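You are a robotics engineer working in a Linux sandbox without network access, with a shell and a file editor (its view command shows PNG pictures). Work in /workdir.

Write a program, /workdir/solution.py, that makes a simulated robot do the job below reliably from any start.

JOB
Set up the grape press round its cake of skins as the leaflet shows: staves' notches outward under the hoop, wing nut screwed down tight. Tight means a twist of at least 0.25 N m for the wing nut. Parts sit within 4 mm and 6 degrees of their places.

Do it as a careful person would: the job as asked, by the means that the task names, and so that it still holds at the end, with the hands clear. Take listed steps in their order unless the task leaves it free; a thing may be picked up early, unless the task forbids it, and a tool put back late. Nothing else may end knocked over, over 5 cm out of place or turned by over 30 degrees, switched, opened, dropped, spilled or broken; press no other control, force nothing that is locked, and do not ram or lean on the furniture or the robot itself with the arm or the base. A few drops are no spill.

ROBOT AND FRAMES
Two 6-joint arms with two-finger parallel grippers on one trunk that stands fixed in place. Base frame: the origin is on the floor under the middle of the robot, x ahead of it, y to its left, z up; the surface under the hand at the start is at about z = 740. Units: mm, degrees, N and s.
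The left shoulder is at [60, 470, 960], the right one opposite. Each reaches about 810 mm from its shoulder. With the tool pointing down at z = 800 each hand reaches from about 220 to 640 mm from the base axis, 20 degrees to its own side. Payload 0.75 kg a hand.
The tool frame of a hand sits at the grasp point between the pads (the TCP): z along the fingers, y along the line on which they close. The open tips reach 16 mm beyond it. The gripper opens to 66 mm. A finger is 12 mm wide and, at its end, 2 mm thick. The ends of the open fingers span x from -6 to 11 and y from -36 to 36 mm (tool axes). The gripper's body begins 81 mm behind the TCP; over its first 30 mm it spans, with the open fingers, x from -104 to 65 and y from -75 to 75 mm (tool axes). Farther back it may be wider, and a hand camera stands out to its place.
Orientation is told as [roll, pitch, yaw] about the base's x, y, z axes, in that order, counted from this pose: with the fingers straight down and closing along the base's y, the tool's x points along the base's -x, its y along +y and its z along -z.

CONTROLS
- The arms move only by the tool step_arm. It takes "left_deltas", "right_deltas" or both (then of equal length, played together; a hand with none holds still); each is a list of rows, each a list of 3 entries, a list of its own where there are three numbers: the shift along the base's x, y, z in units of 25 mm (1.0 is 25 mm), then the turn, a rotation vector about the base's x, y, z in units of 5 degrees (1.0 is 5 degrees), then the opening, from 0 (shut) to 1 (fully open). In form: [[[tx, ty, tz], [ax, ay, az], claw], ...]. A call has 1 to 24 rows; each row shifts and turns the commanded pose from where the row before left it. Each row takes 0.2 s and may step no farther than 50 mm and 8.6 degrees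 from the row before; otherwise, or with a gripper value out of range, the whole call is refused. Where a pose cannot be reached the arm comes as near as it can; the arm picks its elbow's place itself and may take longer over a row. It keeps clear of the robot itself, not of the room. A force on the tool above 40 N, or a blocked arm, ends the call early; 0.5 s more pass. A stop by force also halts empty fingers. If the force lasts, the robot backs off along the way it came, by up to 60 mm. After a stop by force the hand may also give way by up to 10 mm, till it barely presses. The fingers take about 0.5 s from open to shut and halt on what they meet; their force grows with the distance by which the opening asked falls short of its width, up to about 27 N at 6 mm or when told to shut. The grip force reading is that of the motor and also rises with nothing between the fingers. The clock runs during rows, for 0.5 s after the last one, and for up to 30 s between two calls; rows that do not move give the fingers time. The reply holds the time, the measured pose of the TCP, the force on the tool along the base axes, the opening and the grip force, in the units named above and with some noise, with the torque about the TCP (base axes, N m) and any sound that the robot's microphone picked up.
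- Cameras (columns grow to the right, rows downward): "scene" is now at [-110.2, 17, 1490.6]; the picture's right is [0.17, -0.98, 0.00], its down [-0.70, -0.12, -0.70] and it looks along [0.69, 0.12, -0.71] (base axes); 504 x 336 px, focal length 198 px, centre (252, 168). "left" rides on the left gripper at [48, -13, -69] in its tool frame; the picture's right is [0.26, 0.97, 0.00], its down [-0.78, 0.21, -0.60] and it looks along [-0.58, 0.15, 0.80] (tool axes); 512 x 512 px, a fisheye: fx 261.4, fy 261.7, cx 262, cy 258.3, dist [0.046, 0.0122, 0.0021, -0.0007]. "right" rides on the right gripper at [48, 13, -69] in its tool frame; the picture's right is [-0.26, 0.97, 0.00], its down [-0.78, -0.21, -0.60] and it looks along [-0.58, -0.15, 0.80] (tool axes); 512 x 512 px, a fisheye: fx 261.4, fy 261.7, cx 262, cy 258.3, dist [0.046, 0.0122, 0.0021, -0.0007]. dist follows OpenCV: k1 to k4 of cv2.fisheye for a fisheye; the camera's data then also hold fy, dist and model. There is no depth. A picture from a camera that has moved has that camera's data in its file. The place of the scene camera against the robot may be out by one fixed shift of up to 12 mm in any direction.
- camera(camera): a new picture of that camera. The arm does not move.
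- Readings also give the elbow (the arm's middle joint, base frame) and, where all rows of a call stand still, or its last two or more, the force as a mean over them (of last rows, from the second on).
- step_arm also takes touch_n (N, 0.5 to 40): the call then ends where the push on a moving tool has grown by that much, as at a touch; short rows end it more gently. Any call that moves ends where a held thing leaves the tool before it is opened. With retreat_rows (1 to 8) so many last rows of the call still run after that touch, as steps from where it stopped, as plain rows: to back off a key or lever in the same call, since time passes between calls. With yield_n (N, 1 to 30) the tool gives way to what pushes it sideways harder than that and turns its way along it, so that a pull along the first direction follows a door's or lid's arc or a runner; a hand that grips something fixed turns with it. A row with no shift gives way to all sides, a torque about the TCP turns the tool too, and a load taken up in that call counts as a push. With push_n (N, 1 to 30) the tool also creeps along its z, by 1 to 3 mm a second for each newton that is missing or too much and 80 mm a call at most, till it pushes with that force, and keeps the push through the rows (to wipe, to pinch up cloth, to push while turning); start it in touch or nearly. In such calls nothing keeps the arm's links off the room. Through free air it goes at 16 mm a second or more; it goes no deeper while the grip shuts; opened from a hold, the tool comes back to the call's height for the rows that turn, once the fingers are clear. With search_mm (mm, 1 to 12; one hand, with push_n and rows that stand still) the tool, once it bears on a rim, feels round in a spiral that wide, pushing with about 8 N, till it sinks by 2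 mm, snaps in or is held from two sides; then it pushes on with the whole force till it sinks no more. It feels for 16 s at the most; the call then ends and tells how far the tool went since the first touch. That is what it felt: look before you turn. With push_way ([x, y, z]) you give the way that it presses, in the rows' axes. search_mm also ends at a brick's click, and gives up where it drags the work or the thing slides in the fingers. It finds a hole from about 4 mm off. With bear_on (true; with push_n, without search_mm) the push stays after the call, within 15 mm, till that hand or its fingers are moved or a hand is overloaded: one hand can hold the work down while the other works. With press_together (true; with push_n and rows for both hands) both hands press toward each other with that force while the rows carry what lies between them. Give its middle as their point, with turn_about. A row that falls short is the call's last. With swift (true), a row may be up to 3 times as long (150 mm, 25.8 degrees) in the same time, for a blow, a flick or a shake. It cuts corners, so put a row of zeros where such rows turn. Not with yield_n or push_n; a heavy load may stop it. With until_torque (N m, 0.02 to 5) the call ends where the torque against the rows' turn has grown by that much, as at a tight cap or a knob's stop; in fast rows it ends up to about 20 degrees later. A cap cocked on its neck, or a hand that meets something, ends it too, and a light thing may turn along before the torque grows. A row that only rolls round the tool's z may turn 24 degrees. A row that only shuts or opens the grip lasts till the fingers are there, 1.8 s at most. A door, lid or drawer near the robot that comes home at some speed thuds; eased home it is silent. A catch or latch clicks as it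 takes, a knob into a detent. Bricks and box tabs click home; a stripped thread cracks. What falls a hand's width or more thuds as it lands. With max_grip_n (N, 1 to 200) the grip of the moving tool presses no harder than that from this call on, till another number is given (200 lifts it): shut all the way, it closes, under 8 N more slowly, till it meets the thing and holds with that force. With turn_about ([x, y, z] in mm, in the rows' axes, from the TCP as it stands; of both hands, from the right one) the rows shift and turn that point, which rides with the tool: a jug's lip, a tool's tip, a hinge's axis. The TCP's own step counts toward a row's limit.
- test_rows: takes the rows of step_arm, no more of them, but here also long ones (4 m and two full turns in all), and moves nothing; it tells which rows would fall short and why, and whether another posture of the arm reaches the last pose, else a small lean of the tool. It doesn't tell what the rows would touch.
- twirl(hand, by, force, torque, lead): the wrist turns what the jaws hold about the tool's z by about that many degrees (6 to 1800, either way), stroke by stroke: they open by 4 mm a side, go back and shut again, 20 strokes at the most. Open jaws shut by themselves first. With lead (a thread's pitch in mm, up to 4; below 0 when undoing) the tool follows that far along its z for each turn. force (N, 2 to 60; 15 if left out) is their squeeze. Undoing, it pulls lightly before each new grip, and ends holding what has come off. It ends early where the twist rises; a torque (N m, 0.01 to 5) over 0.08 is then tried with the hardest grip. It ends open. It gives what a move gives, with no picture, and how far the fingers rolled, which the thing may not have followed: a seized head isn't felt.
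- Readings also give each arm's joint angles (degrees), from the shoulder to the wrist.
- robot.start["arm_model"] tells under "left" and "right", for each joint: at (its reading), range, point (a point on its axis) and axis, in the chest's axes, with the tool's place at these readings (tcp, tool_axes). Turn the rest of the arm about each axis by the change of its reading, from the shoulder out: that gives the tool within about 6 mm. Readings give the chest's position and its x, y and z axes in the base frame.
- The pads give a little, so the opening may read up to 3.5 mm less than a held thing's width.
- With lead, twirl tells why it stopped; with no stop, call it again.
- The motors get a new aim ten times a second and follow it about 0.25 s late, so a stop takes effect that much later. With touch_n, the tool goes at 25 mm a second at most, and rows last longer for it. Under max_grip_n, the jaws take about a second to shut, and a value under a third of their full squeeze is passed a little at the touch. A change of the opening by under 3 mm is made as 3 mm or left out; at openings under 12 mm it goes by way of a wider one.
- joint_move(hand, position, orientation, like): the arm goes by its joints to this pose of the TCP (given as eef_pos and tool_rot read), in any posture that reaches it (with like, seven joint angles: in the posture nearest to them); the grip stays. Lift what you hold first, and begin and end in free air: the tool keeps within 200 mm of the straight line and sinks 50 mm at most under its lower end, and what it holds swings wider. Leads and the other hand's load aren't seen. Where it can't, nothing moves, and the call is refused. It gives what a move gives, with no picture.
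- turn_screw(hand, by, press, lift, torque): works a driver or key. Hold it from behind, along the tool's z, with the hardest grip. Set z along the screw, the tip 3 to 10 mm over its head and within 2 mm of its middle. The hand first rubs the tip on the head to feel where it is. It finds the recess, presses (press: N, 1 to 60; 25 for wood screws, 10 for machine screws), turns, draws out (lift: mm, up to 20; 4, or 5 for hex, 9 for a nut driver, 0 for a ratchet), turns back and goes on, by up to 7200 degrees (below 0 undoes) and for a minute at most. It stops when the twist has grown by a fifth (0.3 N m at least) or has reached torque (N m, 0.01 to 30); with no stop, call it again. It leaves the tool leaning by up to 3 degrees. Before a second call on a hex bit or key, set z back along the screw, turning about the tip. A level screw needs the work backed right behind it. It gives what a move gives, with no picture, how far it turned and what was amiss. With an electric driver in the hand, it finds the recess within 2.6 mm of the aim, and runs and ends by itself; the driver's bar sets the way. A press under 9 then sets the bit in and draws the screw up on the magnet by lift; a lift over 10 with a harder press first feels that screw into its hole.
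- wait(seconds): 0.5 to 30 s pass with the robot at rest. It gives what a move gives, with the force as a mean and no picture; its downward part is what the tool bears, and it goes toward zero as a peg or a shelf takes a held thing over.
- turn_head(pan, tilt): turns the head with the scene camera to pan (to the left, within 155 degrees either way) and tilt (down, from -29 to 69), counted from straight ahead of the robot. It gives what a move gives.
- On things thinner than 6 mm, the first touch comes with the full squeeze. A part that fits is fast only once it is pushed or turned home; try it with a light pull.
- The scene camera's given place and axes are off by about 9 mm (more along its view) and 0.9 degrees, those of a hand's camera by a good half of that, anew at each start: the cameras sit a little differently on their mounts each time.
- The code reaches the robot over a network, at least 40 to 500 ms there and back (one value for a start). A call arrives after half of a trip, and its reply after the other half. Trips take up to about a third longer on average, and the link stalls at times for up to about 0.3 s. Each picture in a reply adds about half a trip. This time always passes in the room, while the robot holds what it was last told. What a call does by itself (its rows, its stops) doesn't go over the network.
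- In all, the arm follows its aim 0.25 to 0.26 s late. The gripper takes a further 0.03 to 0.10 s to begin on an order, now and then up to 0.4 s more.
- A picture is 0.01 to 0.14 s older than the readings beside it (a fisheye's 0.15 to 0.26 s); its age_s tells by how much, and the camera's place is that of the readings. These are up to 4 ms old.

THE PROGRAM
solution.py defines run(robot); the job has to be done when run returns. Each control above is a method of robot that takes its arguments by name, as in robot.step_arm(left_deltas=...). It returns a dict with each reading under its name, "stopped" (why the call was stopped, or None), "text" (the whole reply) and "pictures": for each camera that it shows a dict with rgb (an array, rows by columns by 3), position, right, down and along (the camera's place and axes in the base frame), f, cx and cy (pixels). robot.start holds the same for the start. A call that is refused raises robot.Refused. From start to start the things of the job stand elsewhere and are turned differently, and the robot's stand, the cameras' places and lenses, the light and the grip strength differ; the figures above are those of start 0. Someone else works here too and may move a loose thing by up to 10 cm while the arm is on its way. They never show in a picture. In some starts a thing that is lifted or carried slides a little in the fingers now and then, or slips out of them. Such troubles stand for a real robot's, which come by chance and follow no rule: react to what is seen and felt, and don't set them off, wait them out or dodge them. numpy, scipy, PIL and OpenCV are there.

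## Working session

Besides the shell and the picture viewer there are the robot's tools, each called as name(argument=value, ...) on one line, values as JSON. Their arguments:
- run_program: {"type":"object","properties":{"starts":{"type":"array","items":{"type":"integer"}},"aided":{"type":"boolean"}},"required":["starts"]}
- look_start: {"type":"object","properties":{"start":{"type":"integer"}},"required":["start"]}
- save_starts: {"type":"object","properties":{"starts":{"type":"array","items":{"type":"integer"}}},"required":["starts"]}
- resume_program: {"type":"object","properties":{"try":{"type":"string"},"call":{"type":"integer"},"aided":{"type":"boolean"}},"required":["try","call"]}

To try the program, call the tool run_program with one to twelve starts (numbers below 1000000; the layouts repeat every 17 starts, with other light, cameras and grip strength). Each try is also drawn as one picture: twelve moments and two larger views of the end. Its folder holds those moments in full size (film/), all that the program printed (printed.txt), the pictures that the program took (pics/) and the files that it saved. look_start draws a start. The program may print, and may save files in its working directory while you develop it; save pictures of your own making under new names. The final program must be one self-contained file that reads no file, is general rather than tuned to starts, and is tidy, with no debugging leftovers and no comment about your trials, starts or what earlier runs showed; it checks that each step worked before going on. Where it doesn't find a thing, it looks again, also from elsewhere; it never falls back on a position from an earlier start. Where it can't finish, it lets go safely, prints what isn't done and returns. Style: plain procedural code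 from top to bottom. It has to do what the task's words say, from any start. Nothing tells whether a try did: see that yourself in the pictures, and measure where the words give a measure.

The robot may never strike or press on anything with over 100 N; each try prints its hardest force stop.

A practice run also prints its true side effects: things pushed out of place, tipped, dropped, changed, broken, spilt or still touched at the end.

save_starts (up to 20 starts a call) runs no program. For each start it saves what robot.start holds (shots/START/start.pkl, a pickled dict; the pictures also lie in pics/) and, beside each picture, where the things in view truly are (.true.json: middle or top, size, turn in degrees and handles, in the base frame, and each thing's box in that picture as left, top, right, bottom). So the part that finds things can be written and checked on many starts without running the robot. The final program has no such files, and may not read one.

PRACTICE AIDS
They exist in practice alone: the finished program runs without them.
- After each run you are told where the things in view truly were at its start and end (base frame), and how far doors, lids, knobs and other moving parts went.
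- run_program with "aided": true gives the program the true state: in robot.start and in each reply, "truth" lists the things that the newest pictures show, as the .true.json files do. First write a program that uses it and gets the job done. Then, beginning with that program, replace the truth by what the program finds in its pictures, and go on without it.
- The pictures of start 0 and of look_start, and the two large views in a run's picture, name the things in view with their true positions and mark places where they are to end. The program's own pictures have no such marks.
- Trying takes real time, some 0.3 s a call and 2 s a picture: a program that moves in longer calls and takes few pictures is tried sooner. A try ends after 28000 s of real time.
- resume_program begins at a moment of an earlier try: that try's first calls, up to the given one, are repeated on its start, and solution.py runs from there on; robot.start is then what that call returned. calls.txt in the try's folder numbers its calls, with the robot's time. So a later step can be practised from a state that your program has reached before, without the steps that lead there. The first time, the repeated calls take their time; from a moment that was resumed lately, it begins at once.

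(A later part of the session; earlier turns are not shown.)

```bash
cd /workdir; wc -l src/*; cat src/g_plan*.py
```

```text
    74 src/a_poses.py
   175 src/b_shapes.py
   171 src/c_filter.py
   644 src/d_vision.py
   149 src/e_motion.py
   166 src/f_clear.py
   370 src/g_plan.py
   153 src/h_look.py
   312 src/i_handle.py
   338 src/j_fit.py
   109 src/k_nut.py
   111 src/z_run.py
  2772 total


# ------------------------------------------------------------------ choosing grips

PAD, TIP = np.array([3.0, 0.0, 10.5]), np.array([3.0, 0.0, 16.7])
HOVER, LAST_RESORT = 45.0, 20.0


def grips(sites, azimuth, width, most_lean=60, cost=0.0, step=10, fits=True):
    """Grips with level jaws at these sites, leaning about the line on which they close.

    A grip that doesn't fit serves only to carry the thing to a better place.
    """
    return [SimpleNamespace(tool=pointing(site, azimuth + flip, lean) @ pose(-PAD), width=width,
                            cost=cost + (lean / 45) ** 2 + (lean < -5) * 0.5 + off,
                            least_room=1.5, fits=fits)
            for site, off in sites for flip in (0, 180)
            for lean in range(-most_lean, most_lean + 1, step)]


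def side_grips(sites, width):
    """Grips on both faces of a flat thing, from these sites and azimuths, to turn it over."""
    return [SimpleNamespace(tool=pointing(site, azimuth + skew, 90, roll) @ pose(-PAD), width=width,
                            cost=3 + (skew / 45) ** 2, least_room=1.5, fits=False)
            for site, azimuth in sites for skew in range(-45, 46, 15) for roll in (-90, 90)]


STAVE.grips = (
    grips([((-2.5, y, 91.5), abs(y) / 25) for y in (-8, 0, 8)], 90, 7, 65, step=5)
    + grips([((0, 0, 70), 1)], 90, 12, 130, cost=2)
    + grips([((-2.5, 0, 88), 0), ((-3, 0, 70), 0.5), ((3, 0, 70), 0.5)], 0, 38, 130, cost=1))
STAVE.grips += [grip for x, azimuth, width in ((-3, 0, 38), (3, 0, 38), (0, 90, 12)) for grip in
                grips([((x, 0, 15), 5), ((x, 0, 45), 4)], azimuth, width, 120, step=20, fits=False)]
PINCHES = grips([((0, y, 93), abs(y) / 10) for y in (-9, 0, 9)], 90, 12, 50)
LUG_PINCHES = grips([((11.6, 0, 93), 0)], 90, 35, 50, step=5)
HOOP.grips = [grip for side in (45, 90, 135) for grip in
              grips([(apply(spin(z=side), (65, 0, 11)), 0)], side + 90, 4.8, 40, step=5)]
BOARD.grips = grips([((26, y, 25), abs(y) / 30) for y in (-24, -12, 0, 12, 24)], 90, 14)
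BOARD.grips += side_grips([((9, -26, 6.5), 0), ((9, 26, 6.5), 0), ((43.5, 0, 6.5), 180)], 13)
BLOCK.grips = grips([((x, 0, 17), (x / 30) ** 2) for x in (-32, -22, -12, 0, 12, 22, 32)], 0, 24)
SLIDES = grips([((x, 0, 17), abs(x) / 30) for x in (-42, -32, -22, 22, 32, 42)], 0, 24, 50)
# A low lens sees a block end on, and loses its far end in the gloss.
for each in BLOCK.grips + SLIDES:
    each.cost += max(60 - apply(each.tool, (48, 0, -69))[2], 0) / 7
PLATE.grips = grips([((0, 0, 15.5), 0)], 0, 34, 50, step=5) + side_grips([((-25, 0, 3), 0)], 6)
NUT.grips = [grip for azimuth in (0, -22, 22) for grip in
             grips([((0, 0, 11), abs(azimuth) / 15)], azimuth, 32.2, 50, step=5)]
NUT.grips += grips([((x, 0, 26), 2) for x in (-24, 24)], 0, 8.2, fits=False)
NUT.grips += grips([((0, 0, 25), LAST_RESORT + 6)], 90, 60, fits=False)
NUT.grips += [grip for azimuth in (-40, 40) for grip in
              grips([((0, 0, 12), 5)], azimuth, 32.2, 50, fits=False)]
NUT.grips += side_grips([((0, -11, 9.75), 90), ((0, 11, 9.75), -90)], 19.5)
SHOVES = [SimpleNamespace(tool=pointing((0, 0, 0), azimuth, lean, roll) @ pose(-TIP), width=0,
                          cost=(lean / 45) ** 2, least_room=1.5)
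          for azimuth in range(-80, 81, 20) for lean in range(0, 51, 10)
          for roll in range(-90, 91, 30)]


def cheapest(costs):
    """The arm and the grip with the least cost."""
    return np.unravel_index(costs.argmin(), costs.shape)


def setback_costs(choices):
    """For each arm and grip, a cost for the failures with them at the step now in work."""
    costs = np.zeros((2, len(choices)))
    for side, used in world.setbacks:
        costs[side] += [3 if grip is used else 1 for grip in choices]
    return costs


def approach(swing=0, tip=0, play=22, cost=0):
    """A way to aim open jaws at a thing, which they will swing or tip as they close."""
    return SimpleNamespace(swing=swing, tip=tip, play=play, cost=cost)


def swung(thing, angle):
    """The pose of a thing, turned about its own upright through its middle."""
    return where(thing) @ pose(thing.kind.middle, angle * UP) @ pose(-thing.kind.middle)


def tipped(thing, grip, angle):
    """A grip with its jaws out of level by this angle or, if they close upright, slanting by it."""
    up, pad = where(thing)[2, :3], apply(grip.tool, PAD)
    axis = np.cross(up, grip.tool[:3, 1])
    if norm(axis) < 0.5:
        turn = pose(pad, angle * grip.tool[:3, 0])
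    else:
        turn = pose(pad + abs(angle) / 7 * up, angle * axis)
    return SimpleNamespace(tool=turn @ pose(-pad) @ grip.tool, width=grip.width,
                           least_room=grip.least_room)


def is_slanting(tools):
    """Whether one finger is underneath the other."""
    return np.abs(tools[..., 2:3, 1:2]) > 0.47


def backed(tools, distance):
    """Tool poses drawn off a thing: straight up or, if the jaws are slanting, along the fingers."""
    return np.where(is_slanting(tools), tools @ pose((0, 0, -distance)), raised(tools, distance))


def grip_strain(frame, choices, lift):
    """For each arm and grip, the cost of holding a thing at this frame and above it."""
    tools = frame @ np.array([grip.tool for grip in choices])
    return np.array([np.maximum(strain(arm, tools), strain(arm, backed(tools, lift)))
                     for arm in world.arms])


def grip_costs(frame, choices, scene, play, lift=HOVER, own=()):
    """The same, with a cost for nearness to other things when the jaws have this play."""
    least = min(grip.least_room for grip in choices)
    cost = grip_strain(frame, choices, lift)
    tools = frame @ np.array([grip.tool for grip in choices])
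    widths = np.array([grip.width for grip in choices])
    for width in set(widths):
        points = hand_points(min(width + play, OPEN))
        which = np.flatnonzero((widths == width) & np.isfinite(cost).any(0))
        room = np.where(clearance(points, tools[which], list(own), FAR) > 0.8, FAR, -FAR)
        for height in (0, 14, 30, HOVER):
            left = room > least
            room[left] = np.minimum(room[left], clearance(
                points, backed(tools[which[left]], height), scene, floor=8))
        cost[:, which] += np.where(room > least, 8 / np.maximum(room, 1), np.inf)
    return cost


def approaches(thing):
    """The ways of aiming the jaws at a thing as it lies, the likeliest first."""
    sort, T = thing.kind, where(thing)
    swings = range(0, 360, sort.turns) if sort in (PLATE, HOOP) else [0]
    ways = [approach(swing) for swing in swings]
    if sort.slopes and T[2, 2] < -0.9:
        ways += [approach(swing, tip, play, 4)
                 for swing in swings for tip in (-45, 45) for play in (20, 25)]
    elif len(swings) == 1 and lies_flat(thing):
        upright = T[2, 2] > 0.9
        ways += [approach(swing, play=22 + abs(swing) / 2, cost=abs(swing) / 6 - 1)
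                 for swing in (-15, 15, -30, 30) if upright]
        ways += [approach(swing, tip, 26 + abs(swing) / 2,
                          LAST_RESORT + abs(tip) / 10 + abs(swing) / 6)
                 for swing in (0, -30, 30) for tip in (-12, 12, -24, 24) if upright or not swing]
    return ways + [approach(swing, play=11, cost=LAST_RESORT + 2) for swing in swings]


def suits(way, grip, sort):
    """Wide jaws can't swing a thing round, and only side grips may slant steeply."""
    swings = not way.swing or sort is PLATE or grip.width < 30
    return swings and (abs(way.tip) < 30 or abs(grip.tool[2, 1]) > 0.9)


def pick_options(thing, scene):
    """For each arm and grip, the least cost of taking the thing, and the approach that gives it."""
    sort, ways = thing.kind, approaches(thing)
    costs = np.full((len(ways), 2, len(sort.grips)), np.inf)
    for cost, way in zip(costs, ways):
        if way.cost < costs.min() + LAST_RESORT / 2:
            which = [index for index, grip in enumerate(sort.grips) if suits(way, grip, sort)]
            choices = [sort.grips[index] for index in which]
            cost[:, which] = [way.cost + grip.cost for grip in choices] + grip_costs(
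                swung(thing, way.swing),
                [tipped(thing, grip, way.tip) for grip in choices] if way.tip else choices,
                scene, way.play, own=[(sort, where(thing))])
    return costs.min(0), np.array(ways)[costs.argmin(0)]


def resting_spots(sort, rest, scene):
    """Free places on the table where a thing could be set down in this way, at several yaws."""
    grid = np.mgrid[max(world.table_edge + 55, 260):620:30, -330:331:30].reshape(2, -1).T
    clouds = np.vstack([apply(T, other.cloud[::6]) for other, T in scene])
    clouds = np.vstack([clouds[clouds[:, 2] < TABLE + 130, :2], *world.bad_spots])
    room = np.array([norm(clouds - spot, axis=1).min() for spot in grid])
    level = moved(rest, -apply(rest, sort.middle) * [1, 1, 0])
    spread = norm(apply(level, sort.cloud)[:, :2], axis=1).max()
    free = (room > spread + 14) & (grid[:, 0] > world.table_edge + spread + 10)
    return [pose((*spot, TABLE), (0, 0, yaw)) @ level
            for spot in grid[free] for yaw in range(0, 360, 20)]


def best_stopover(sort, rest, choices, before, after, scene):
    """Where to set a thing down, so that it can be taken again in a grip that suits its seat."""
    first = np.flatnonzero(np.isfinite(before).any(0))
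    second = np.flatnonzero(np.isfinite(after).any(0))
    if not len(first) or not len(second):
        return None
    before, given = before[:, first], [choices[i] for i in first]
    after = after[:, second] + [sort.grips[i].cost for i in second]
    wanted = [sort.grips[i] for i in second]
    spots = resting_spots(sort, rest, scene)
    hopes = [(before + grip_strain(spot, given, HOVER)).min()
             + (after + grip_strain(resting(sort, spot), wanted, HOVER)).min() for spot in spots]
    best = SimpleNamespace(cost=np.inf)
    for tried, index in enumerate(np.argsort(hopes)):
        if hopes[index] + 1.3 >= best.cost or (tried > 25 and best.cost < np.inf) or tried > 300:
            break
        spot, settled = spots[index], resting(sort, spots[index])
        down = before + grip_costs(spot, given, scene, 14)
        if down.min() == np.inf:
            continue
        again = after + grip_costs(settled, wanted, scene, 22, own=[(sort, settled)])
        cost = down.min() + again.min()
        cost += sum(other is STAVE and norm((T - spot)[:3, 3]) < 110 for other, T in scene) / 2
        if cost < best.cost:
            side, grip = cheapest(down)
            best = SimpleNamespace(cost=cost, side=side, grip=first[grip], spot=spot)
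    return best if best.cost < np.inf else None


def plan_stopover(thing, choices, before, after):
    """A stopover that leaves the thing upright or, failing that, easy to stand upright."""
    sort, scene = thing.kind, scene_without(thing)
    for rest in sort.rests[:1] + sort.slopes:
        stop = best_stopover(sort, rest, choices, before, after, scene)
        if stop:
            return stop
    spots = resting_spots(sort, sort.rests[0], scene)[::7]
    if not spots or not np.isfinite(after).any():
        return None
    after = np.min([grip_strain(spot, sort.grips, HOVER) for spot in spots], 0)
    for index, grip in enumerate(sort.grips):
        points = hand_points(grip.width + 14)
        after[:, index] += 5 if height_of(points, (spots[0] @ grip.tool)[None]) > 15 else np.inf
    return best_stopover(sort, nearest_rest(sort, where(thing)), choices, before, after, scene)


def waiting_place(sort, seat, share=1.0):
    """Where a part is first brought: over its seat, and by this share of its way outward."""
    return moved(seat, sort.lift * UP + share * sort.aside * outward(seat))


def seat_costs(sort, seats, choices=None, shift=(0, 0, 0)):
    """For each seat, arm and grip, the cost of bringing a thing there and seeing it well.

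    A lens close to the spindle is blinded by it, and one straight over a stave misses its foot.
    """
    base, choices, costs = moved(where(world.base), shift), choices or sort.grips, []
    scene = scene_without(*whole_press())
    scene += [(thing.kind, moved(where(thing), shift)) for thing in whole_press()]
    lenses = np.array([[(grip.tool @ arm.camera.frame)[:3, 3] for grip in choices]
                       for arm in world.arms])
    given = np.maximum(60 - norm(lenses[..., :2], axis=2), 0) / 12 * (sort is STAVE)
    given += setback_costs(choices) + [0 if grip.fits else np.inf for grip in choices]
    for seat in seats:
        squint = np.maximum(70 - norm(apply(seat, lenses) - SPINDLE_TOP * UP, axis=2), 0) / 12
        far, near = (np.isinf(grip_strain(base @ waiting_place(sort, seat, share), choices, 0))
                     for share in (1, 0.5))
        costs.append(given + squint + np.where(far, np.where(near, np.inf, 3), 0) + grip_costs(
            raised(base @ seat, sort.short), choices, scene, 4, sort.lift - sort.short))
    return np.array(costs)


def as_plan(thing, ways, side, grip, cost, spot=None):
    return SimpleNamespace(thing=thing, arm=world.arms[side], grip=thing.kind.grips[grip],
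                           way=ways[side, grip], cost=cost, spot=spot)


def plan_move(sort, seats):
    """Which loose thing of this kind to take, and how, to fill one of these seats."""
    after = seat_costs(sort, seats).min(0)
    options, plans = [], []
    for thing in loose_parts(sort):
        before, ways = pick_options(thing, scene_without(thing))
        before += thing.failures * world.dice.uniform(0, 4, before.shape)
        options.append((thing, before, ways))
        plans.append(as_plan(thing, ways, *cheapest(before + after), (before + after).min()))
    if all(plan.cost > 11 for plan in plans):
        for thing, before, ways in sorted(options, key=lambda option: option[1].min())[:2]:
            stop = plan_stopover(thing, sort.grips, before, after)
            if stop:
                plans.append(as_plan(thing, ways, stop.side, stop.grip, stop.cost + 5, stop.spot))
    best = min(plans, key=lambda plan: plan.cost, default=None)
    return best if best and best.cost < np.inf else None


def later_cost(part, site, *more):
    """The cost of taking a part when its turn comes, with the press at this site."""
    gone = [other for other in loose_parts() if ORDER.index(other.kind) <= ORDER.index(part.kind)]
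    press = [(sort, site) for sort in (BASE, *more)]
    return pick_options(part, scene_without(*whole_press(), *gone) + press)[0].min()


def plan_to_free(part, site):
    """How to move a part, if it could hardly be taken once the press is built at this site."""
    if later_cost(part, site, BUILT) < 13:
        return None
    before, ways = pick_options(part, scene_without(part))
    stop = plan_stopover(part, part.kind.grips, before, np.zeros(before.shape))
    return stop and as_plan(part, ways, stop.side, stop.grip, stop.cost, stop.spot)


def plan_site():
    """Where the press stands or, if it keeps slots or parts out of reach there, a little nearer."""
    def effort(shift):
        site = moved(home, shift)
        if clearance(BASE.marks, site[None], scene_without(*whole_press())) < 3 and shift.any():
            return np.inf
        slots = [(costs + [grip.cost for grip in STAVE.grips]).min()
                 for costs in seat_costs(STAVE, empty_slots(), shift=shift)]
        parts = sum(min(later_cost(part, site), 30) for part in barred)
        return min(max(slots, default=0), 30) + parts + norm(shift) / 20 + 12 * (norm(shift) > 41)

    home = where(world.base)
    barred = [part for part in loose_parts() if later_cost(part, home) > LAST_RESORT]
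    lines = [(arm.shoulder - home[:3, 3]) * [1, 1, 0] for arm in world.arms]
    shifts = [far * line / norm(line) for far in (12, 22, 32, 40, 70) for line in lines]
    stay = np.zeros(3)
    return home if effort(stay) < 5.2 else moved(home, min([stay] + shifts, key=effort))


def shove_costs(thing, site, way, far):
    """For each arm and shove, the cost of pushing a thing from a site of its own frame."""
    start, ahead = pose(apply(where(thing), site)), where(thing)[:3, :3] @ way
    return (grip_costs(start, SHOVES, scene_without(), 0) + [push.cost for push in SHOVES]
            + grip_costs(moved(start, (far + 6) * ahead), SHOVES, scene_without(thing), 0))


def plan_push(thing, far):
    """From which site and which way to push a thing that no grip can take, to give it room."""
    sort, T, scene = thing.kind, where(thing), scene_without(thing)
    middle, best = middle_of(thing), SimpleNamespace(cost=np.inf)
    body = apply(T, sort.cloud) - middle
    lengthwise = heading(np.linalg.svd(body[:, :2], full_matrices=False)[2][0])
    for azimuth in lengthwise + np.arange(0, 360, 22.5):
        way, across = spin(z=azimuth)[:3, :2].T
        path = np.array([moved(T, share * far * way) for share in np.linspace(0, 1, 4)])
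        room = clearances(sort.marks, path, scene)[:-1].min(0)
        if room.min() < min(room[0], 2) - 1.5 or (middle + far * way)[0] < world.table_edge + 60:
            continue
        behind = (body[np.abs(body @ across) < 8] @ way).min() - 7
        site = apply(inv(T), middle + behind * way + (body[:, 2].min() + 5) * UP)
        cost = shove_costs(thing, site, way @ T[:3, :3], far).min()
        if cost < best.cost:
            pushed = SimpleNamespace(kind=sort, frame=path[-1], parent=None)
            cost += min(pick_options(pushed, scene)[0].min(), 45 - room[-1])
            if cost < best.cost:
                best = SimpleNamespace(cost=cost, site=site, way=way @ T[:3, :3])
    return best if best.cost < np.inf else None


# ------------------------------------------------------------------ where the parts belong

STAVE_SEATS = [spin(z=45 * k) @ pose((SLOT_RADIUS, 0, SLOT_FLOOR)) for k in range(8)]
HOOP_SEAT = pose((0, 0, SLOT_FLOOR + 80), (0, 0, 90))
BOARD_SEATS = [spin(z=yaw) @ pose((0.8, 0, CAKE_TOP)) for yaw in (90, -90)]
BLOCK_SEATS = [pose((x, 0, CAKE_TOP + 35.5), (0, 0, 90)) for x in (21.5, -21.5)]
PLATE_SEAT = pose((0, 0, CAKE_TOP + 59.5))
NUT_SEAT = pose((0, 0, SPINDLE_TOP - 8))
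# How high above its seat a part first meets the press, how far above and outside the seat it is
# first brought, and how well it has to be lined up.
STAVE.lift, STAVE.aside, HOOP.short = 42, 12, 25
HOOP.mouth, HOOP.lift, HOOP.aside, HOOP.slack = 22, 134, 0, 1.5
BOARD.inward, BLOCK.inward, PLATE.inward = 1.6, 1.0, 0
BOARD.mouth, BOARD.lift, BOARD.aside, BOARD.slack = 30, 58, 22, 1.0
BLOCK.mouth, BLOCK.lift, BLOCK.aside, BLOCK.slack = 6, 36, 16, 1.0
PLATE.mouth, PLATE.lift, PLATE.aside, PLATE.slack = 44, 80, 0, 0.8
NUT.mouth, NUT.lift, NUT.aside, NUT.slack = 8, 30, 0, 0.8


def empty_slots():
    return [seat for seat in STAVE_SEATS
            if not any(np.allclose(stave.seat, seat) for stave in seated(STAVE))]


def outward(seat):
    return spin(z=heading(seat[:3, 3]))[:3, 0]


def all_turns(seat, step):
    return [seat @ spin(z=yaw) for yaw in range(0, 360, step)]
```

```bash
cd /workdir; cat src/i_handle*.py
```

```text
# ------------------------------------------------------------------ taking and setting down

EMPTY = 1.2


def call_in_doubt(thing):
    """Has a loose thing looked at again before it is trusted."""
    thing.sightings, thing.visits, thing.elusive = 1, 0, False


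def still_there(pic, thing):
    """Measures a loose thing anew, and tells whether it is still about where it was.

    One that was missed before, and has since been seen from elsewhere, is just hard to make out.
    """
    before = where(thing)
    loosen(thing, [1.5, 1.5, 0.3, 0.2, 0.2, 1.5])
    if track(pic, thing, [doubt_of(thing, [7, 7, 0.3, 0.2, 0.2, 8])]):
        change = gap(inv(before) @ where(thing))
        return norm(change[:3]) < 12 and norm(change[3:]) < 15
    if thing.elusive and thing.sightings > 1:
        return True
    call_in_doubt(thing)
    thing.elusive = True
    return False


def rise(arm, height):
    """Lifts the hand straight up, and toward the shoulder where the arm is too short for that.
    A finger that may be underneath something is drawn out first."""
    if arm.held is None and is_slanting(where(arm)):
        glide(arm, backed(where(arm), 25), 6)
    inward = (arm.shoulder - where(arm)[:3, 3]) * [1, 1, 0]
    goals = [moved(where(arm), height * (UP + share * inward / norm(inward)))
             for share in (0, 0.15, 0.3, 0.6, 1)]
    return not glide(arm, next((goal for goal in goals if reachable(arm, goal)), goals[-1]), 8)


def take_hold(plan):
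    """Closes the jaws on a thing, by sight, and tells whether they have it."""
    arm, thing, grip, way = plan.arm, plan.thing, plan.grip, plan.way

    def goal(height):
        return backed(swung(thing, way.swing) @ tipped(thing, grip, way.tip).tool, height)

    opening = grip.width + way.play
    thing.facing = min(thing.facing, SURE_OF_FACING)
    clear_the_way(arm)
    set_opening(arm, min(opening, arm.opening))
    if not travel(arm, goal(HOVER)):
        return False
    set_opening(arm, opening)
    pic = take_picture(arm)
    if not (find_press(pic) and still_there(pic, thing)):
        return False
    settle(arm, goal(22), min(way.play / 9, 2.5), PAD)
    if not still_there(take_picture(arm), thing):
        rise(arm, HOVER - 22)
        return False
    settle(arm, goal(5), min(way.play / 11, 2), PAD)
    track(take_picture(arm), thing, [doubt_of(thing, [3, 3, 0.3, 0.2, 0.2, 3])])
    settle(arm, goal(0), 1.2, PAD)
    miss = gap(inv(where(arm)) @ goal(0)) * [1, 0, 1, 0, 1, 0]
    set_opening(arm, 0)
    set_opening(arm, 0)
    if not -4.5 < arm.width - grip.width < (way.play if abs(way.tip) > 30 else 2.5):
        set_opening(arm, opening)
        rise(arm, HOVER)
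        call_in_doubt(thing)
        return False
    put(thing, where(arm) @ nudge(miss) @ inv(grip.tool), arm, [1.5, 1.5, 1.5, 2.5, 2.5, 2.5])
    arm.held, arm.grip, arm.gripped = thing, grip, min(arm.width, grip.width)
    return True


def pick(plan):
    """Lifts a thing as planned, and tells whether it is in the hand."""
    arm, thing = plan.arm, plan.thing
    from_table, T = lies_flat(thing), where(thing)
    if not take_hold(plan):
        return False
    if T[2, 2] < 0.9:
        thing.facing = min(thing.facing, SURE_OF_FACING / 2)
    world.at_work, world.clues = True, {}
    note_load(arm)
    lift = HOVER if T[2, 3] < TABLE + 60 else thing.kind.lift
    if not (rise(arm, lift) and see_held(arm, 1)):
        return False
    if from_table and not (plan.way.tip or is_secure(arm)):
        say('  SLID')#DEV
        set_down(arm, resting(thing.kind, where(thing)))
    return arm.held is not None


def is_secure(arm):
    """Whether the pads still have the held thing well between them."""
    pad = apply(inv(arm.held.frame), [PAD])
    return arm.width > arm.gripped - 2 and distance_to(arm.held.kind, pad)[0] < 1.5


def check_grip(arm):
    """Notices a part that has slipped out of the hand."""
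    if arm.held is not None and arm.width < EMPTY:
        say('  LOST')#DEV
        forget(arm.held)
        arm.held = None
        set_opening(arm, 20)
        rise(arm, HOVER)


def slide_of(arm, size):
    """The covariance of a slide between the jaws, in the held thing's frame."""
    A = adjoint(inv(arm.held.frame) @ pose(PAD))
    return A @ np.diag(np.square([size, 0.15, size, 0.25, 2.5 * size, 0.25])) @ A.T


def find_in_hand(pic, arm):
    """Finds a held thing that has swung far round between the pads."""
    pad = inv(arm.held.frame) @ pose(PAD)
    swings = [pad @ spin(y=angle) @ inv(pad) for angle in range(-90, 91, 15)]
    fit, swing = best_variant(pic, arm.held, swings, slide_of(arm, 4))
    if not convincing(fit, 0.56):
        return False
    say('  SWUNG',gap(swing))#DEV
    put(arm.held, where(arm.held) @ swing, arm, [1, 1, 1, 1.5, 1.5, 1.5])
    world.cov[arm.held.at, arm.held.at] += slide_of(arm, 4)
    return track(pic, arm.held)


def see_held(arm, slide=0.3):
    """Measures the held thing and the press in one picture. After a carry, the slide is 1."""
    if arm.width < EMPTY:
        return False
    pic = take_picture(arm)
    loosen(world.base, [0.3, 0.3, 0, 0, 0, 0.2])
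    world.cov[arm.held.at, arm.held.at] += slide_of(arm, slide)
    slight, far = [slide_of(arm, 3)], [slide_of(arm, 9)] * 2
    seen = (track(pic, arm.held, slight + far * (slide >= 1)) or track(pic, arm.held, far)
            or find_in_hand(pic, arm))
    return find_press(pic) and seen


def carry(arm, seat):
    """Takes the held thing above its seat, by a new route if the press has been moved meanwhile,
    and looks whether it is still held well."""
    places = [waiting_place(arm.held.kind, seat, share) for share in (1, 0.75, 0.5)]
    for _ in range(3):
        place = next((place for place in places if reachable(arm, tool_for(arm, place))), places[0])
        if not (travel(arm, tool_for(arm, place)) and see_held(arm, 1) and is_secure(arm)):
            say('  carry failed',reachable(arm,tool_for(arm,place)),arm.width)#DEV
            return False
        if norm((tool_for(arm, place) - where(arm))[:2, 3]) < 25:
            return True
        say('  carry again',error_from(arm,place))#DEV
    return False


def held_grip(arm):
    return SimpleNamespace(tool=inv(arm.held.frame), width=arm.grip.width, cost=0,
                           least_room=-1, fits=arm.grip.fits)


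def tool_for(arm, place):
    """The tool pose that puts the held thing at this place of the press."""
    return where(world.base) @ place @ inv(arm.held.frame)


def error_from(arm, place):
    return gap(inv(where(world.base) @ place) @ where(arm.held))


def align(arm, place, slack):
    """Brings the held thing to a place of the press by sight, and tells whether it is there."""
    for _ in range(4):
        goal = tool_for(arm, place)
        room = clearance(hand_points(arm.width), goal[None], scene_without())
        if room < -1 or not reachable(arm, goal):
            say('  align: no room',room,reachable(arm,goal))#DEV
            return False
        settle(arm, goal, slack, arm.held.frame[:3, 3], (1, 1, 0.5))
        if not see_held(arm):
            return False
        error = error_from(arm, place)
        shift, turn = norm(error[:3] * [1, 1, 0.5]), norm(error[3:])
        if shift > 15 or (shift < slack and turn < 1 + slack / 2):
            break
    if not(shift < slack + 2.5 and turn < 4): say('  align: off',error)#DEV
    return shift < slack + 2.5 and turn < 4


def feed(arm, places, pace=1.5):
    """Leads the held thing slowly through places of the press, where it may touch."""
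    tools = [where(arm)] + [tool_for(arm, place) for place in places]
    path = [q for A, B in zip(tools, tools[1:]) for q in straight(arm, A, B, pace)]
    return not follow(arm, path, free=False)


def press_down(arm, place):
    """Lowers the held thing to a place. The arm is soft: if it stops short, it is sent deeper."""
    for deeper in (0, 4, 8):
        feed(arm, [raised(place, -deeper)])
        if error_from(arm, place)[2] < 3:
            break
    say('  deeper',deeper,force(arm)) if deeper else 0#DEV


def let_go(arm, play):
    """Opens the jaws, as far as the play or the room allows, and lifts the hand off the thing."""
    thing, scene = arm.held, scene_without()
    tools = np.array([backed(where(arm), height) for height in (0, 15, 30)])
    while play > 6 and clearance(hand_points(arm.grip.width + play), tools, scene, 8).min() < 1.5:
        play -= 2
    put(thing, where(thing), None, [2, 2, 2, 2, 2, 2])
    unsettle_press()
    arm.held = None
    set_opening(arm, arm.grip.width + play)
    note_load(arm)
    rise(arm, HOVER)
    return thing


def set_down(arm, spot):
    """Stands the held thing on the table, without pressing: a stave tips at a touch."""
    def goal(height):
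        return raised(spot, height) @ inv(arm.held.frame)

    if norm((where(arm.held) - spot)[:2, 3]) < 15 or travel(arm, goal(HOVER)):
        see_held(arm, 1)
        settle(arm, goal(10), 2)
        see_held(arm)
        if arm.width < EMPTY:
            return False
        settle(arm, goal(2.2), 1.2, arm.held.frame[:3, 3])
        miss = gap(inv(raised(spot, 2.2)) @ where(arm.held))
        say('  before release',miss,force(arm))#DEV
        if norm(miss[:3]) < 5 and norm(miss[3:]) < 5:
            thing = let_go(arm, 20)
            put(thing, resting(thing.kind, spot), None, [3, 3, 0.3, 0.2, 0.2, 3])
            return still_there(take_picture(arm), thing)
        rise(arm, HOVER)
    if arm.width > EMPTY:
        world.bad_spots.append(spot[:2, 3])
    return False


def stopover_for(arm, seats=()):
    """A place on the table for the held part: if possible, one that gives a better grip for these
    seats; at worst, one where it is set down just as it hangs in the jaws."""
    part, grip = arm.held, [held_grip(arm)]
    before = np.array([[0 if other is arm else np.inf] for other in world.arms])
    anyhow = np.zeros((2, len(part.kind.grips)))
    tool = pointing((0, 0, 0), 0, 15)
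    points = np.vstack([FINGER_POINTS, apply(part.frame, part.kind.cloud)])
    hanging = raised(tool, 1 - apply(tool, points)[:, 2].min()) @ part.frame
    return (seats and plan_stopover(part, grip, before, seat_costs(part.kind, seats).min(0))
            or plan_stopover(part, grip, before, anyhow)
            or best_stopover(part.kind, hanging, grip, before, anyhow, scene_without(part)))


def put_away(arm):
    """Sets down whatever the hand holds, where it is easy to take again."""
    for _ in range(5):
        check_grip(arm)
        stop = arm.held and stopover_for(arm)
        if stop:
            set_down(arm, stop.spot)


def shove(thing, site, way, far):
    """Pushes a thing with the shut fingertips, from a free site of its own frame."""
    ahead, costs = where(thing)[:3, :3] @ way, shove_costs(thing, site, way, far)
    side, index = cheapest(costs)
    arm = world.arms[side]

    def goal(height):
        return backed(pose(apply(where(thing), site)) @ SHOVES[index].tool, height)

    if costs.min() == np.inf or not clear_the_way(arm):
        return False
    set_opening(arm, 0)
    if not travel(arm, goal(HOVER)):
        return False
    for height in (15, 0):
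        pic = take_picture(arm)
        if not (find_press(pic) and (thing is world.base or still_there(pic, thing))):
            rise(arm, HOVER)
            return False
        settle(arm, goal(height), 1.2, TIP)
    here, steps = where(arm), np.arange(0, 20, 0.25)
    fingers = apply(inv(where(thing)) @ here, hand_points(0))
    free = sum(distance_to(thing.kind, fingers + step * way).min() > 0 for step in steps) / 4
    glide(arm, moved(here, (free + far) * ahead), 2, free=False)
    settle(arm, moved(here, (free + far) * ahead), 1.0, TIP, firm=True)
    gone = (apply(where(arm), TIP) - apply(here, TIP)) @ ahead - free
    say('  shoved',arm.side,round(costs.min(),1),free,round(far,1),round(gone,1),force(arm))#DEV
    thing.frame = thing.frame @ pose(max(gone, 0) * way)
    loosen(thing, np.array([1, 1, 0, 0, 0, 0.7]) * (1 + far / 6))
    glide(arm, moved(where(arm), -5 * ahead), 3)
    return rise(arm, HOVER)


def push_free(thing):
    """Pushes a loose thing into the open if no grip can take it where it lies."""
    stuck = pick_options(thing, scene_without(thing))[0].min() == np.inf
    push = stuck and plan_push(thing, 45)
    say('  push',stuck,push)#DEV
    if not (push and shove(thing, push.site, push.way, 45)):
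        return False
    call_in_doubt(thing)
    return True
```

```bash
cd /workdir; cat src/j_fit*.py src/z_run*.py
```

```text
# ------------------------------------------------------------------ fitting the parts

def cornered(seat, end, tilt, out, along, height):
    """A stave over its slot, tilted so that the outer corner at one end of its foot is lowest."""
    corner = pose((6, 19 * end, 0))
    lean = spin(x=-6 * end * tilt, y=4 * tilt)
    return seat @ pose((out, along * end, height)) @ corner @ lean @ inv(corner)


def stave_entries(arm, seat):
    """The ways of tilting a stave that the hand has room for, the best first."""
    way = (where(world.base) @ seat)[:3, 3] - arm.shoulder
    ahead = 1 if way @ (where(world.base) @ seat)[:3, 1] > 0 else -1
    points, scene, entries = hand_points(arm.width), scene_without(), []
    for end, tilt in ((ahead, 1), (ahead, 0.6), (-ahead, 1), (-ahead, 0.6)):
        tools = np.array([tool_for(arm, cornered(seat, end, tilt, *place))
                          for place in ((-2, -6, 22), (4, -6, 10), (1, 1, 9))])
        if np.isfinite(strain(arm, tools)).all() and clearance(points, tools, scene).min() > 1:
            entries.append((end, tilt))
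    return (entries * 2 + [(ahead, 0)] * 2)[:2]


def insert_stave(arm, seat):
    """Dips a corner of the foot into the slot, slides it to the slot's corner and rights it."""
    if not carry(arm, seat):
        return False
    for end, tilt in stave_entries(arm, seat):
        def at(share, *place):
            return cornered(seat, end, share * tilt, *place)

        if not align(arm, at(1, -2, -6, 22) if tilt else raised(seat, 20), 1.8 if tilt else 0.6):
            return False
        if tilt:
            feed(arm, [at(1, -2, -6, 12), at(1, 4, -6, 11), at(1, -3, -6, 10.5), at(1, 4, -6, 9.5),
                       at(1, 0, -5, 9.5)])
            f1=error_from(arm,at(1,0,0,0))[:3]#DEV
            feed(arm, [at(1, 1, 2.5, 9)])
            f2=error_from(arm,at(1,0,0,0))[:3]#DEV
        feed(arm, [at(0, 0, 1.5 * (tilt > 0), 7.5)])
        f3=error_from(arm,seat)[:3],force(arm)#DEV
        for height in (1, -4):
            if 3 < error_from(arm, seat)[2] < height + 13:
                feed(arm, [raised(seat, height)])
                f3+=(error_from(arm,seat)[2].round(1),)#DEV
        felt = error_from(arm, seat)[2]
        see_held(arm, 0.8)
        error = error_from(arm, seat)
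        say('  entry',end,tilt,*((f1,f2) if tilt else ()),*f3,'felt',felt.round(1),error[:3])#DEV
        if felt < 4.5 and error[2] < 8 and norm(error[:2]) < 6 and arm.width > EMPTY:
            return True
        glide(arm, raised(where(arm), 26 - felt), 3)
        if not see_held(arm, 0.8):
            return False
    return False


def lower_part(arm, seat):
    """Lines a part up over the mouth of its seat, eases it in, and lowers it all the way."""
    sort = arm.held.kind
    entry = moved(seat, -sort.inward * outward(seat))
    heights = np.linspace(-1, sort.mouth - 7, 1 + int(sort.mouth / 15))[::-1]
    if not carry(arm, seat):
        return False
    for _ in range(4):
        if not align(arm, raised(entry, sort.mouth + 6), sort.slack):
            return False
        say('  aligned',error_from(arm,seat),force(arm),gap(arm.held.frame@arm.grip.tool))#DEV
        for step, height in enumerate(heights):
            place = raised(seat if step else entry, height)
            if step:
                press_down(arm, place)
            else:
                feed(arm, [place])
            pre=error_from(arm,seat)[:3]#DEV
            if not see_held(arm, 0.8):
                return False
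            error = error_from(arm, seat)
            say('  lower',round(height),pre,error,force(arm))#DEV
            if error[2] > height + (6 if step else 4):
                break
        else:
            if norm(error[:2]) < 3 and norm(error[3:]) < 4:
                return True
        feed(arm, [raised(entry, sort.mouth + 6)], 3)
    return False


def lower_hoop(arm, seat):
    """Sinks the hoop round the staves until only the side in the fingers is still at their tops."""
    if not carry(arm, seat):
        return False
    for _ in range(4):
        if not align(arm, raised(seat, HOOP.mouth + 7), HOOP.slack):
            return False
        say('  aligned',error_from(arm,seat),force(arm),gap(arm.held.frame@arm.grip.tool))#DEV
        tips = apply(inv(arm.held.frame), FINGER_POINTS)
        side = spin(z=45 * round(heading(apply(inv(arm.held.frame), PAD)) / 45))[:3, 0]
        level = raised(seat, HOOP.mouth - max(tips[:, 2].min(), 0) + 2)
        sunk = level @ pose(62 * side, 6 * np.cross(side, UP)) @ pose(-62.4 * side)
        feed(arm, [level, sunk])
        if not see_held(arm, 0.8):
            return False
        say('  fed',error_from(arm,sunk))#DEV
        if error_from(arm, sunk)[2] < 4.5 and not align(arm, sunk, 1.0):
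            return False
        error = error_from(arm, sunk)
        say('  sunk',tips[:,2].min().round(1),side,error,force(arm),gap(arm.held.frame@arm.grip.tool))#DEV
        if error[2] < 4.5 and norm(error[:2]) < 3.5:
            return True
        feed(arm, [raised(seat, HOOP.mouth + 7)], 3)
    return False


def start_nut(arm, seat):
    """Sets the nut squarely on the spindle and presses it until its thread has taken."""
    if not carry(arm, seat):
        return False
    for _ in range(4):
        if not align(arm, raised(seat, NUT.mouth + 6), NUT.slack):
            return False
        say('  aligned',error_from(arm,seat),force(arm),gap(arm.held.frame@arm.grip.tool))#DEV
        press_down(arm, raised(seat, -2))
        if not see_held(arm, 0.8):
            return False
        error = error_from(arm, seat)
        say('  pressed',error,force(arm),gap(arm.held.frame@arm.grip.tool))#DEV
        if error[2] < 2 and norm(error[:2]) < 2.5:
            return True
        feed(arm, [raised(seat, NUT.mouth + 6)], 3)
    return False


def offset_of(part):
    """How far the middle of a part on the press is shifted and turned from its seat."""
    middle = pose(part.kind.middle)
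    return gap(inv(part.seat @ middle) @ part.frame @ middle)


def is_seated(part, seat, arm=None):
    """Looks whether a part lies in its seat; if no view shows it there, it counts as loose."""
    sort, found = part.kind, where(world.base) @ seat
    part.seat, middle = seat, pose(sort.middle)
    for attempt in range(3):
        put(part, where(world.base) @ seat, world.base, [1, 1, 0.5, 1, 1, 1.5])
        pic = take_picture(arm) if arm and not attempt else look_at_thing(part)
        if pic and find_press(pic) and track(pic, part, [doubt_of(part, [3, 3, 5, 4, 4, 5])] * 2):
            error, found = offset_of(part), where(part)
            say('  seated?',error,truth_of(part))#DEV
            across = error[:2] / [2.5 if sort is BLOCK else 1, 1]
            if norm(across) < 3.4 and abs(error[2]) < 3 and norm(error[3:]) < 5:
                level = nudge(error * [1, 1, 0, 0, 0, 1] * (sort is not STAVE))
                put(part, where(world.base) @ seat @ middle @ level @ inv(middle), world.base,
                    [0.6, 0.6, 0.2, 0.4, 0.4, 0.8])
                return True
        say('  not seen in seat')#DEV
    put(part, found, None, [2, 2, 2, 2, 2, 2])
    call_in_doubt(part)
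    return False


def survey(parts, spread, sites, arms):
    """Measures parts on the press that may have moved by this spread; gives those not seen."""
    doubt, unseen = np.diag(np.square(spread)), parts
    for part in parts:
        world.cov[part.at, part.at] += doubt
    points = np.vstack([apply(where(part), sites) for part in parts])
    for arm in arms:
        pic = look_at(points, None, [arm])
        seen = [part.at for part in parts if pic and track(pic, part, [1.5 * doubt])]
        unseen = [part for part in unseen if part.at not in seen]
    return unseen


def lean_of(stave):
    """How far the top of a seated stave leans inward."""
    return -apply(inv(stave.seat) @ stave.frame, (0, 0, 102))[0]


def survey_staves(arms):
    unseen = survey(seated(STAVE), [0.2, 0.2, 0, 0.5, 1.2, 0.3], [(-4, 0, 102)], arms)
    say('  leans',len(unseen),np.array([lean_of(t) for t in sorted(seated(STAVE),key=lambda t:heading(t.seat[:3,3]))]),true_leans())#DEV
    return unseen


def straddle(place, choices, play):
    """Takes a hand's open jaws round something at this place of the press, and gives that arm."""
    costs = grip_costs(where(world.base) @ place, choices, scene_without(), play)
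    side, index = cheapest(costs + setback_costs(choices) + [grip.cost for grip in choices])
    arm, grip = world.arms[side], choices[index]

    def goal(height):
        return raised(where(world.base) @ place, height) @ grip.tool

    def comes_down(height):
        if not find_press(take_picture(arm)):
            return False
        settle(arm, goal(height), 0.8, PAD)
        return not arm.borne and norm(apply(goal(height), PAD) - apply(where(arm), PAD)) < 3

    if costs.min() == np.inf or not clear_the_way(arm):
        return None
    set_opening(arm, grip.width + play)
    if travel(arm, goal(HOVER)):
        if all(comes_down(height) for height in (20, 0, 0)):
            say('  astride',arm.side,round(costs.min(),1),apply(grip.tool,PAD),gap(inv(goal(0))@where(arm)),force(arm))#DEV
            return arm
        say('  NOT ASTRIDE',arm.side,apply(grip.tool,PAD),gap(inv(goal(0))@where(arm)),force(arm))#DEV
        withdraw(arm, grip.width + play)
    world.setbacks.append((side, grip))
    return None


def withdraw(arm, opening):
    set_opening(arm, opening)
    unsettle_press()
    rise(arm, HOVER)


def pinch(stave):
    """Pinches a leaning stave to the hoop: if merely pushed, it would drag the hoop along."""
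    choices = LUG_PINCHES if abs(outward(stave.seat) @ HOOP_SEAT[:3, 0]) > 0.9 else PINCHES
    arm = straddle(stave.seat, choices, 18) or straddle(stave.seat, choices, 18)
    if arm:
        set_opening(arm, choices[0].width)
        withdraw(arm, choices[0].width + 18)
        stave.frame = stave.seat
    return arm


def straighten_staves():
    """The hoop holds staves as it found them: rights those that would stop the boards.

    Tells whether any had to be touched.
    """
    survey_staves(world.arms)
    for done in range(6):
        leaning = [stave for stave in seated(STAVE) if lean_of(stave) > 1.6]
        arm = next(filter(None, map(pinch, sorted(leaning, key=lean_of, reverse=True))), None)
        if not arm:
            return bool(done or leaning)
        survey_staves([arm])
    return True


def misfit(block):
    """How far a block is off its place, with a turn of three degrees counting as two mm."""
    off = offset_of(block)
    return max(np.hypot(off[0], off[1] / 1.5), abs(off[5]) / 1.5)


def survey_blocks():
    """Measures the blocks from both sides, and gives the one that is farther off its place."""
    ends = [(x, y, 23.6) for x in (-49, -30, 30, 49) for y in (-10, 10)]
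    survey(seated(BLOCK), [2.5, 1, 0.1, 0.2, 0.2, 1.5], ends, world.arms)
    say('  blocks',*[offset_of(b)[[0,1,5]] for b in seated(BLOCK)],*[w for w in true_press().split() if 'block' in w])#DEV
    return max(seated(BLOCK), key=misfit)


def slide_home(block):
    """Grips a block where it lies on the cleats, and slides it squarely into its place."""
    place = block.frame
    arm = straddle(place, SLIDES, 14) or straddle(place, SLIDES, 14)
    if arm:
        set_opening(arm, 0)
        press = where(world.base)
        goal = press @ block.seat @ inv(press @ place) @ where(arm)
        middle = apply(inv(where(arm)) @ press @ place, BLOCK.middle)
        settle(arm, goal, 0.6, middle, (1, 1, 0.3), firm=True)
        say('  slid',arm.width,gap(inv(goal)@where(arm)),force(arm))#DEV
        withdraw(arm, SLIDES[0].width + 14)
        put(block, where(world.base) @ block.seat, world.base, [1.5, 1.5, 0.3, 0.4, 0.4, 2])
    return arm


def centre_blocks(slack):
    """Little guides the blocks: slides them until they lie even and square."""
    for _ in range(5):
        block = survey_blocks()
        if misfit(block) < slack or not slide_home(block):
            break


def seat_for(arm, seats):
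    """The seat that the held part can best be brought to in its present grip."""
    costs = seat_costs(arm.held.kind, seats, [held_grip(arm)])[:, world.arms.index(arm), 0]
    return seats[costs.argmin()] if costs.min() < np.inf else None


def try_afresh(sort, dead_ends):
    """When there is no way on: looks closer, pushes a part free, or finds all the parts anew."""
    if dead_ends > 1 and any(push_free(thing) for thing in loose_parts(sort)):
        return
    for thing in loose_parts(sort):
        call_in_doubt(thing)
    for thing in loose_parts() if dead_ends in (3, 5) else ():
        forget(thing)


def fill(sort, seats):
    """Gets a part of this kind into one of these seats, and tells whether it lies there."""
    fit = {STAVE.name: insert_stave, HOOP.name: lower_hoop, NUT.name: start_nut}.get(
        sort.name, lower_part)
    plan, tries, dead_ends, world.setbacks = None, 0, 0, []
    for _ in range(28):
        for arm in world.arms:
            check_grip(arm)
        if plan is None or plan.arm.held is None:
            if norm((where(world.base) - world.site)[:2, 3]) > 20:
                make_room()
            complete_stock(sort)
            plan, tries = plan_move(sort, seats), 0
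            say(sort.name,*((plan.arm.side,plan.grip.width,'lean',np.degrees(np.arccos(-plan.grip.tool[2,2])).round(),'way',plan.way.swing,plan.way.tip,plan.way.play,'cost',round(plan.cost,1),'stop' if plan.spot is not None else '',middle_of(plan.thing)) if plan else ('NO PLAN',[middle_of(t) for t in things_of(sort) if t.parent is None])))#DEV
            if plan is None:
                dead_ends += 1
                if dead_ends == 7:
                    return False
                try_afresh(sort, dead_ends)
            elif not pick(plan):
                plan.thing.failures += 1
            continue
        arm, tries = plan.arm, tries + 1
        direct = plan.spot is None and tries < 3 and is_secure(arm)
        seat = seat_for(arm, seats) if direct else None
        if seat is None:
            plan.thing.failures += plan.spot is None
            stop = stopover_for(arm, seats)
            if stop is None:
                return False
            set_down(arm, stop.spot)
        elif not fit(arm, seat):
            if arm.width > EMPTY:
                world.setbacks.append((world.arms.index(arm), plan.grip))
        elif is_seated(let_go(arm, 6 if sort is HOOP else 12), seat, arm):
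            world.setbacks = []
            return True
    return False


# ------------------------------------------------------------------ the job

def begin(robot):
    world.robot, world.cov, world.things = robot, np.zeros((0, 0)), []
    world.edge_votes, world.table_edge = 0, TABLE_AREA[0]
    world.bad_spots, world.setbacks = [], []
    world.unseen, world.searched = np.ones(len(CELLS), bool), False
    world.at_work, world.clues, world.lost_at = False, {}, CELLS.mean(0)
    world.dice = np.random.default_rng(0)
    world.arms = [new_arm(side, robot.start) for side in ("left", "right")]
    take_readings(robot.start)
    world.base = new_thing(BASE, pose((450, 0, TABLE)), None, [150, 150, 0.3, 0.1, 0.1, 20])
    world.things.append(world.base)


def free_far_parts(site):
    """Brings nearer the parts that the press would bar once it is built."""
    for _ in range(5):
        complete_stock()
        plan = next(filter(None, (plan_to_free(part, site) for part in loose_parts())), None)
        if plan is None:
            break
        say('free',plan.thing.kind.name,middle_of(plan.thing))#DEV
        pick(plan)
        put_away(plan.arm)


def make_room():
    """Sees to it that the arms reach all parts and slots, if need be by drawing the press near."""
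    site = plan_site()
    for _ in range(4):
        free_far_parts(site)
        left = (inv(where(world.base)) @ site)[:3, 3] * [1, 1, 0]
        if norm(left) < 6:
            break
        say('draw',left,true_press())#DEV
        shove(world.base, 86 * left / norm(left) + 31 * UP, left / norm(left), norm(left))
        look_at_thing(world.base)
    world.site = where(world.base)
    return True


def fit_staves():
    """Fills the slots, the farthest first, and looks whether all the staves still stand."""
    for _ in range(3):
        for seat in sorted(empty_slots(), key=lambda seat: -(where(world.base) @ seat)[0, 3]):
            if not fill(STAVE, [seat]):
                return False
        if all([is_seated(stave, stave.seat) for stave in survey_staves(world.arms)]):
            return True
    return False


def fit_hoop():
    for _ in range(3):
        if not fill(HOOP, all_turns(HOOP_SEAT, 180)):
            return False
        hoop = seated(HOOP)[0]
        if not straighten_staves() or is_seated(hoop, hoop.seat):
            return True
    return False


def fit_boards():
    return all(fill(BOARD, [seat]) for seat in BOARD_SEATS)


def fit_blocks():
    if not all(fill(BLOCK, all_turns(seat, 180)) for seat in BLOCK_SEATS):
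        return False
    centre_blocks(2.0)
    return True


def fit_plate():
    if not fill(PLATE, all_turns(PLATE_SEAT, 20)):
        return False
    centre_blocks(2.8)
    return True


def fit_nut():
    return fill(NUT, all_turns(NUT_SEAT, 20))


def tighten_nut():
    return screw_down(seated(NUT)[0])


def check_press():
    """Looks whether the blocks, which alone are free to shift, have kept their places."""
    return misfit(survey_blocks()) < 4


def run(robot):
    begin(robot)
    steps = [("finding the press", first_look), ("making room", make_room),
             ("the staves", fit_staves), ("the hoop", fit_hoop), ("the boards", fit_boards),
             ("the blocks", fit_blocks), ("the plate", fit_plate), ("starting the nut", fit_nut),
             ("tightening the nut", tighten_nut), ("keeping the blocks even", check_press)]
    try:
        while steps and steps[0][1]():
            steps.pop(0)
    except robot.Refused as refusal:
        print("The robot refused a move:", refusal)
    for arm in world.arms:
        put_away(arm)
        park(arm)
    print("Not done: " + ", ".join(name for name, _ in steps) if steps else "The press is set up.")
```

```bash
cd /workdir; ls runs | tail -20; ls runs/052* | head -30; ls dev
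```

```text
049_start113
049_start114
049_start115
049_start116
050_start112
051_start106
052_start117
052_start118
052_start119
052_start120
052_start121
052_start122
052_start123
052_start124
052_start125
052_start126
052_start127
052_start129
x007a
x007b
runs/052_start117:
calls.txt
film
film.png
pics
printed.txt
solution.py

runs/052_start118:
calls.txt
film
film.png
pics
printed.txt
solution.py

runs/052_start119:
calls.txt
film
film.png
pics
printed.txt
solution.py

runs/052_start120:
calls.txt
film
film.png
pics
printed.txt
__pycache__
an.py
ask.py
bl.py
blk.py
bt.py
build.py
bundle.py
by.py
cal.py
cal0.py
camfit.py
chk.py
dim.pkl
drop.py
e3.py
e35.py
e36.py
e37.py
e38.py
e39.py
e4.py
e40.py
e41.py
e42.py
e43.py
e44.py
e45.py
e46.py
e47.py
e48.py
e49.py
e5.py
e50.py
e6.py
e7.py
ed.py
en.py
en2.py
en3.py
en4.py
en5.py
ent.py
ev.py
fing.pkl
fing.py
fit.py
fr.py
fr0.py
fr1.py
ft.py
ft2.py
ft3.py
full.py
g0.py
h.py
hb.py
hbr.sh
hs.py
hv.py
j0.py
j1.py
jl.py
k0.py
lf.py
lg.py
lib.py
lost.py
m0.py
mkck.py
mock.py
mont.py
mv.py
mv2.py
nu.py
pl.py
pn.py
pv.py
rec.py
res.json
res.py
rt1.py
rt2.py
sh.py
shapes.py
show.py
show2.py
sl.py
sm.py
st.py
st2.py
sv.py
t1.py
t2.py
t3.py
t4.py
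t5.py
t6.py
t_survey.py
ti.py
tn.py
tp.py
tr.py
tumble.py
v1.py
v2.py
v3.py
v4.py
vis.py
w85.py
x1.py
x2.py
x3.py
x4.py
x5.py
```

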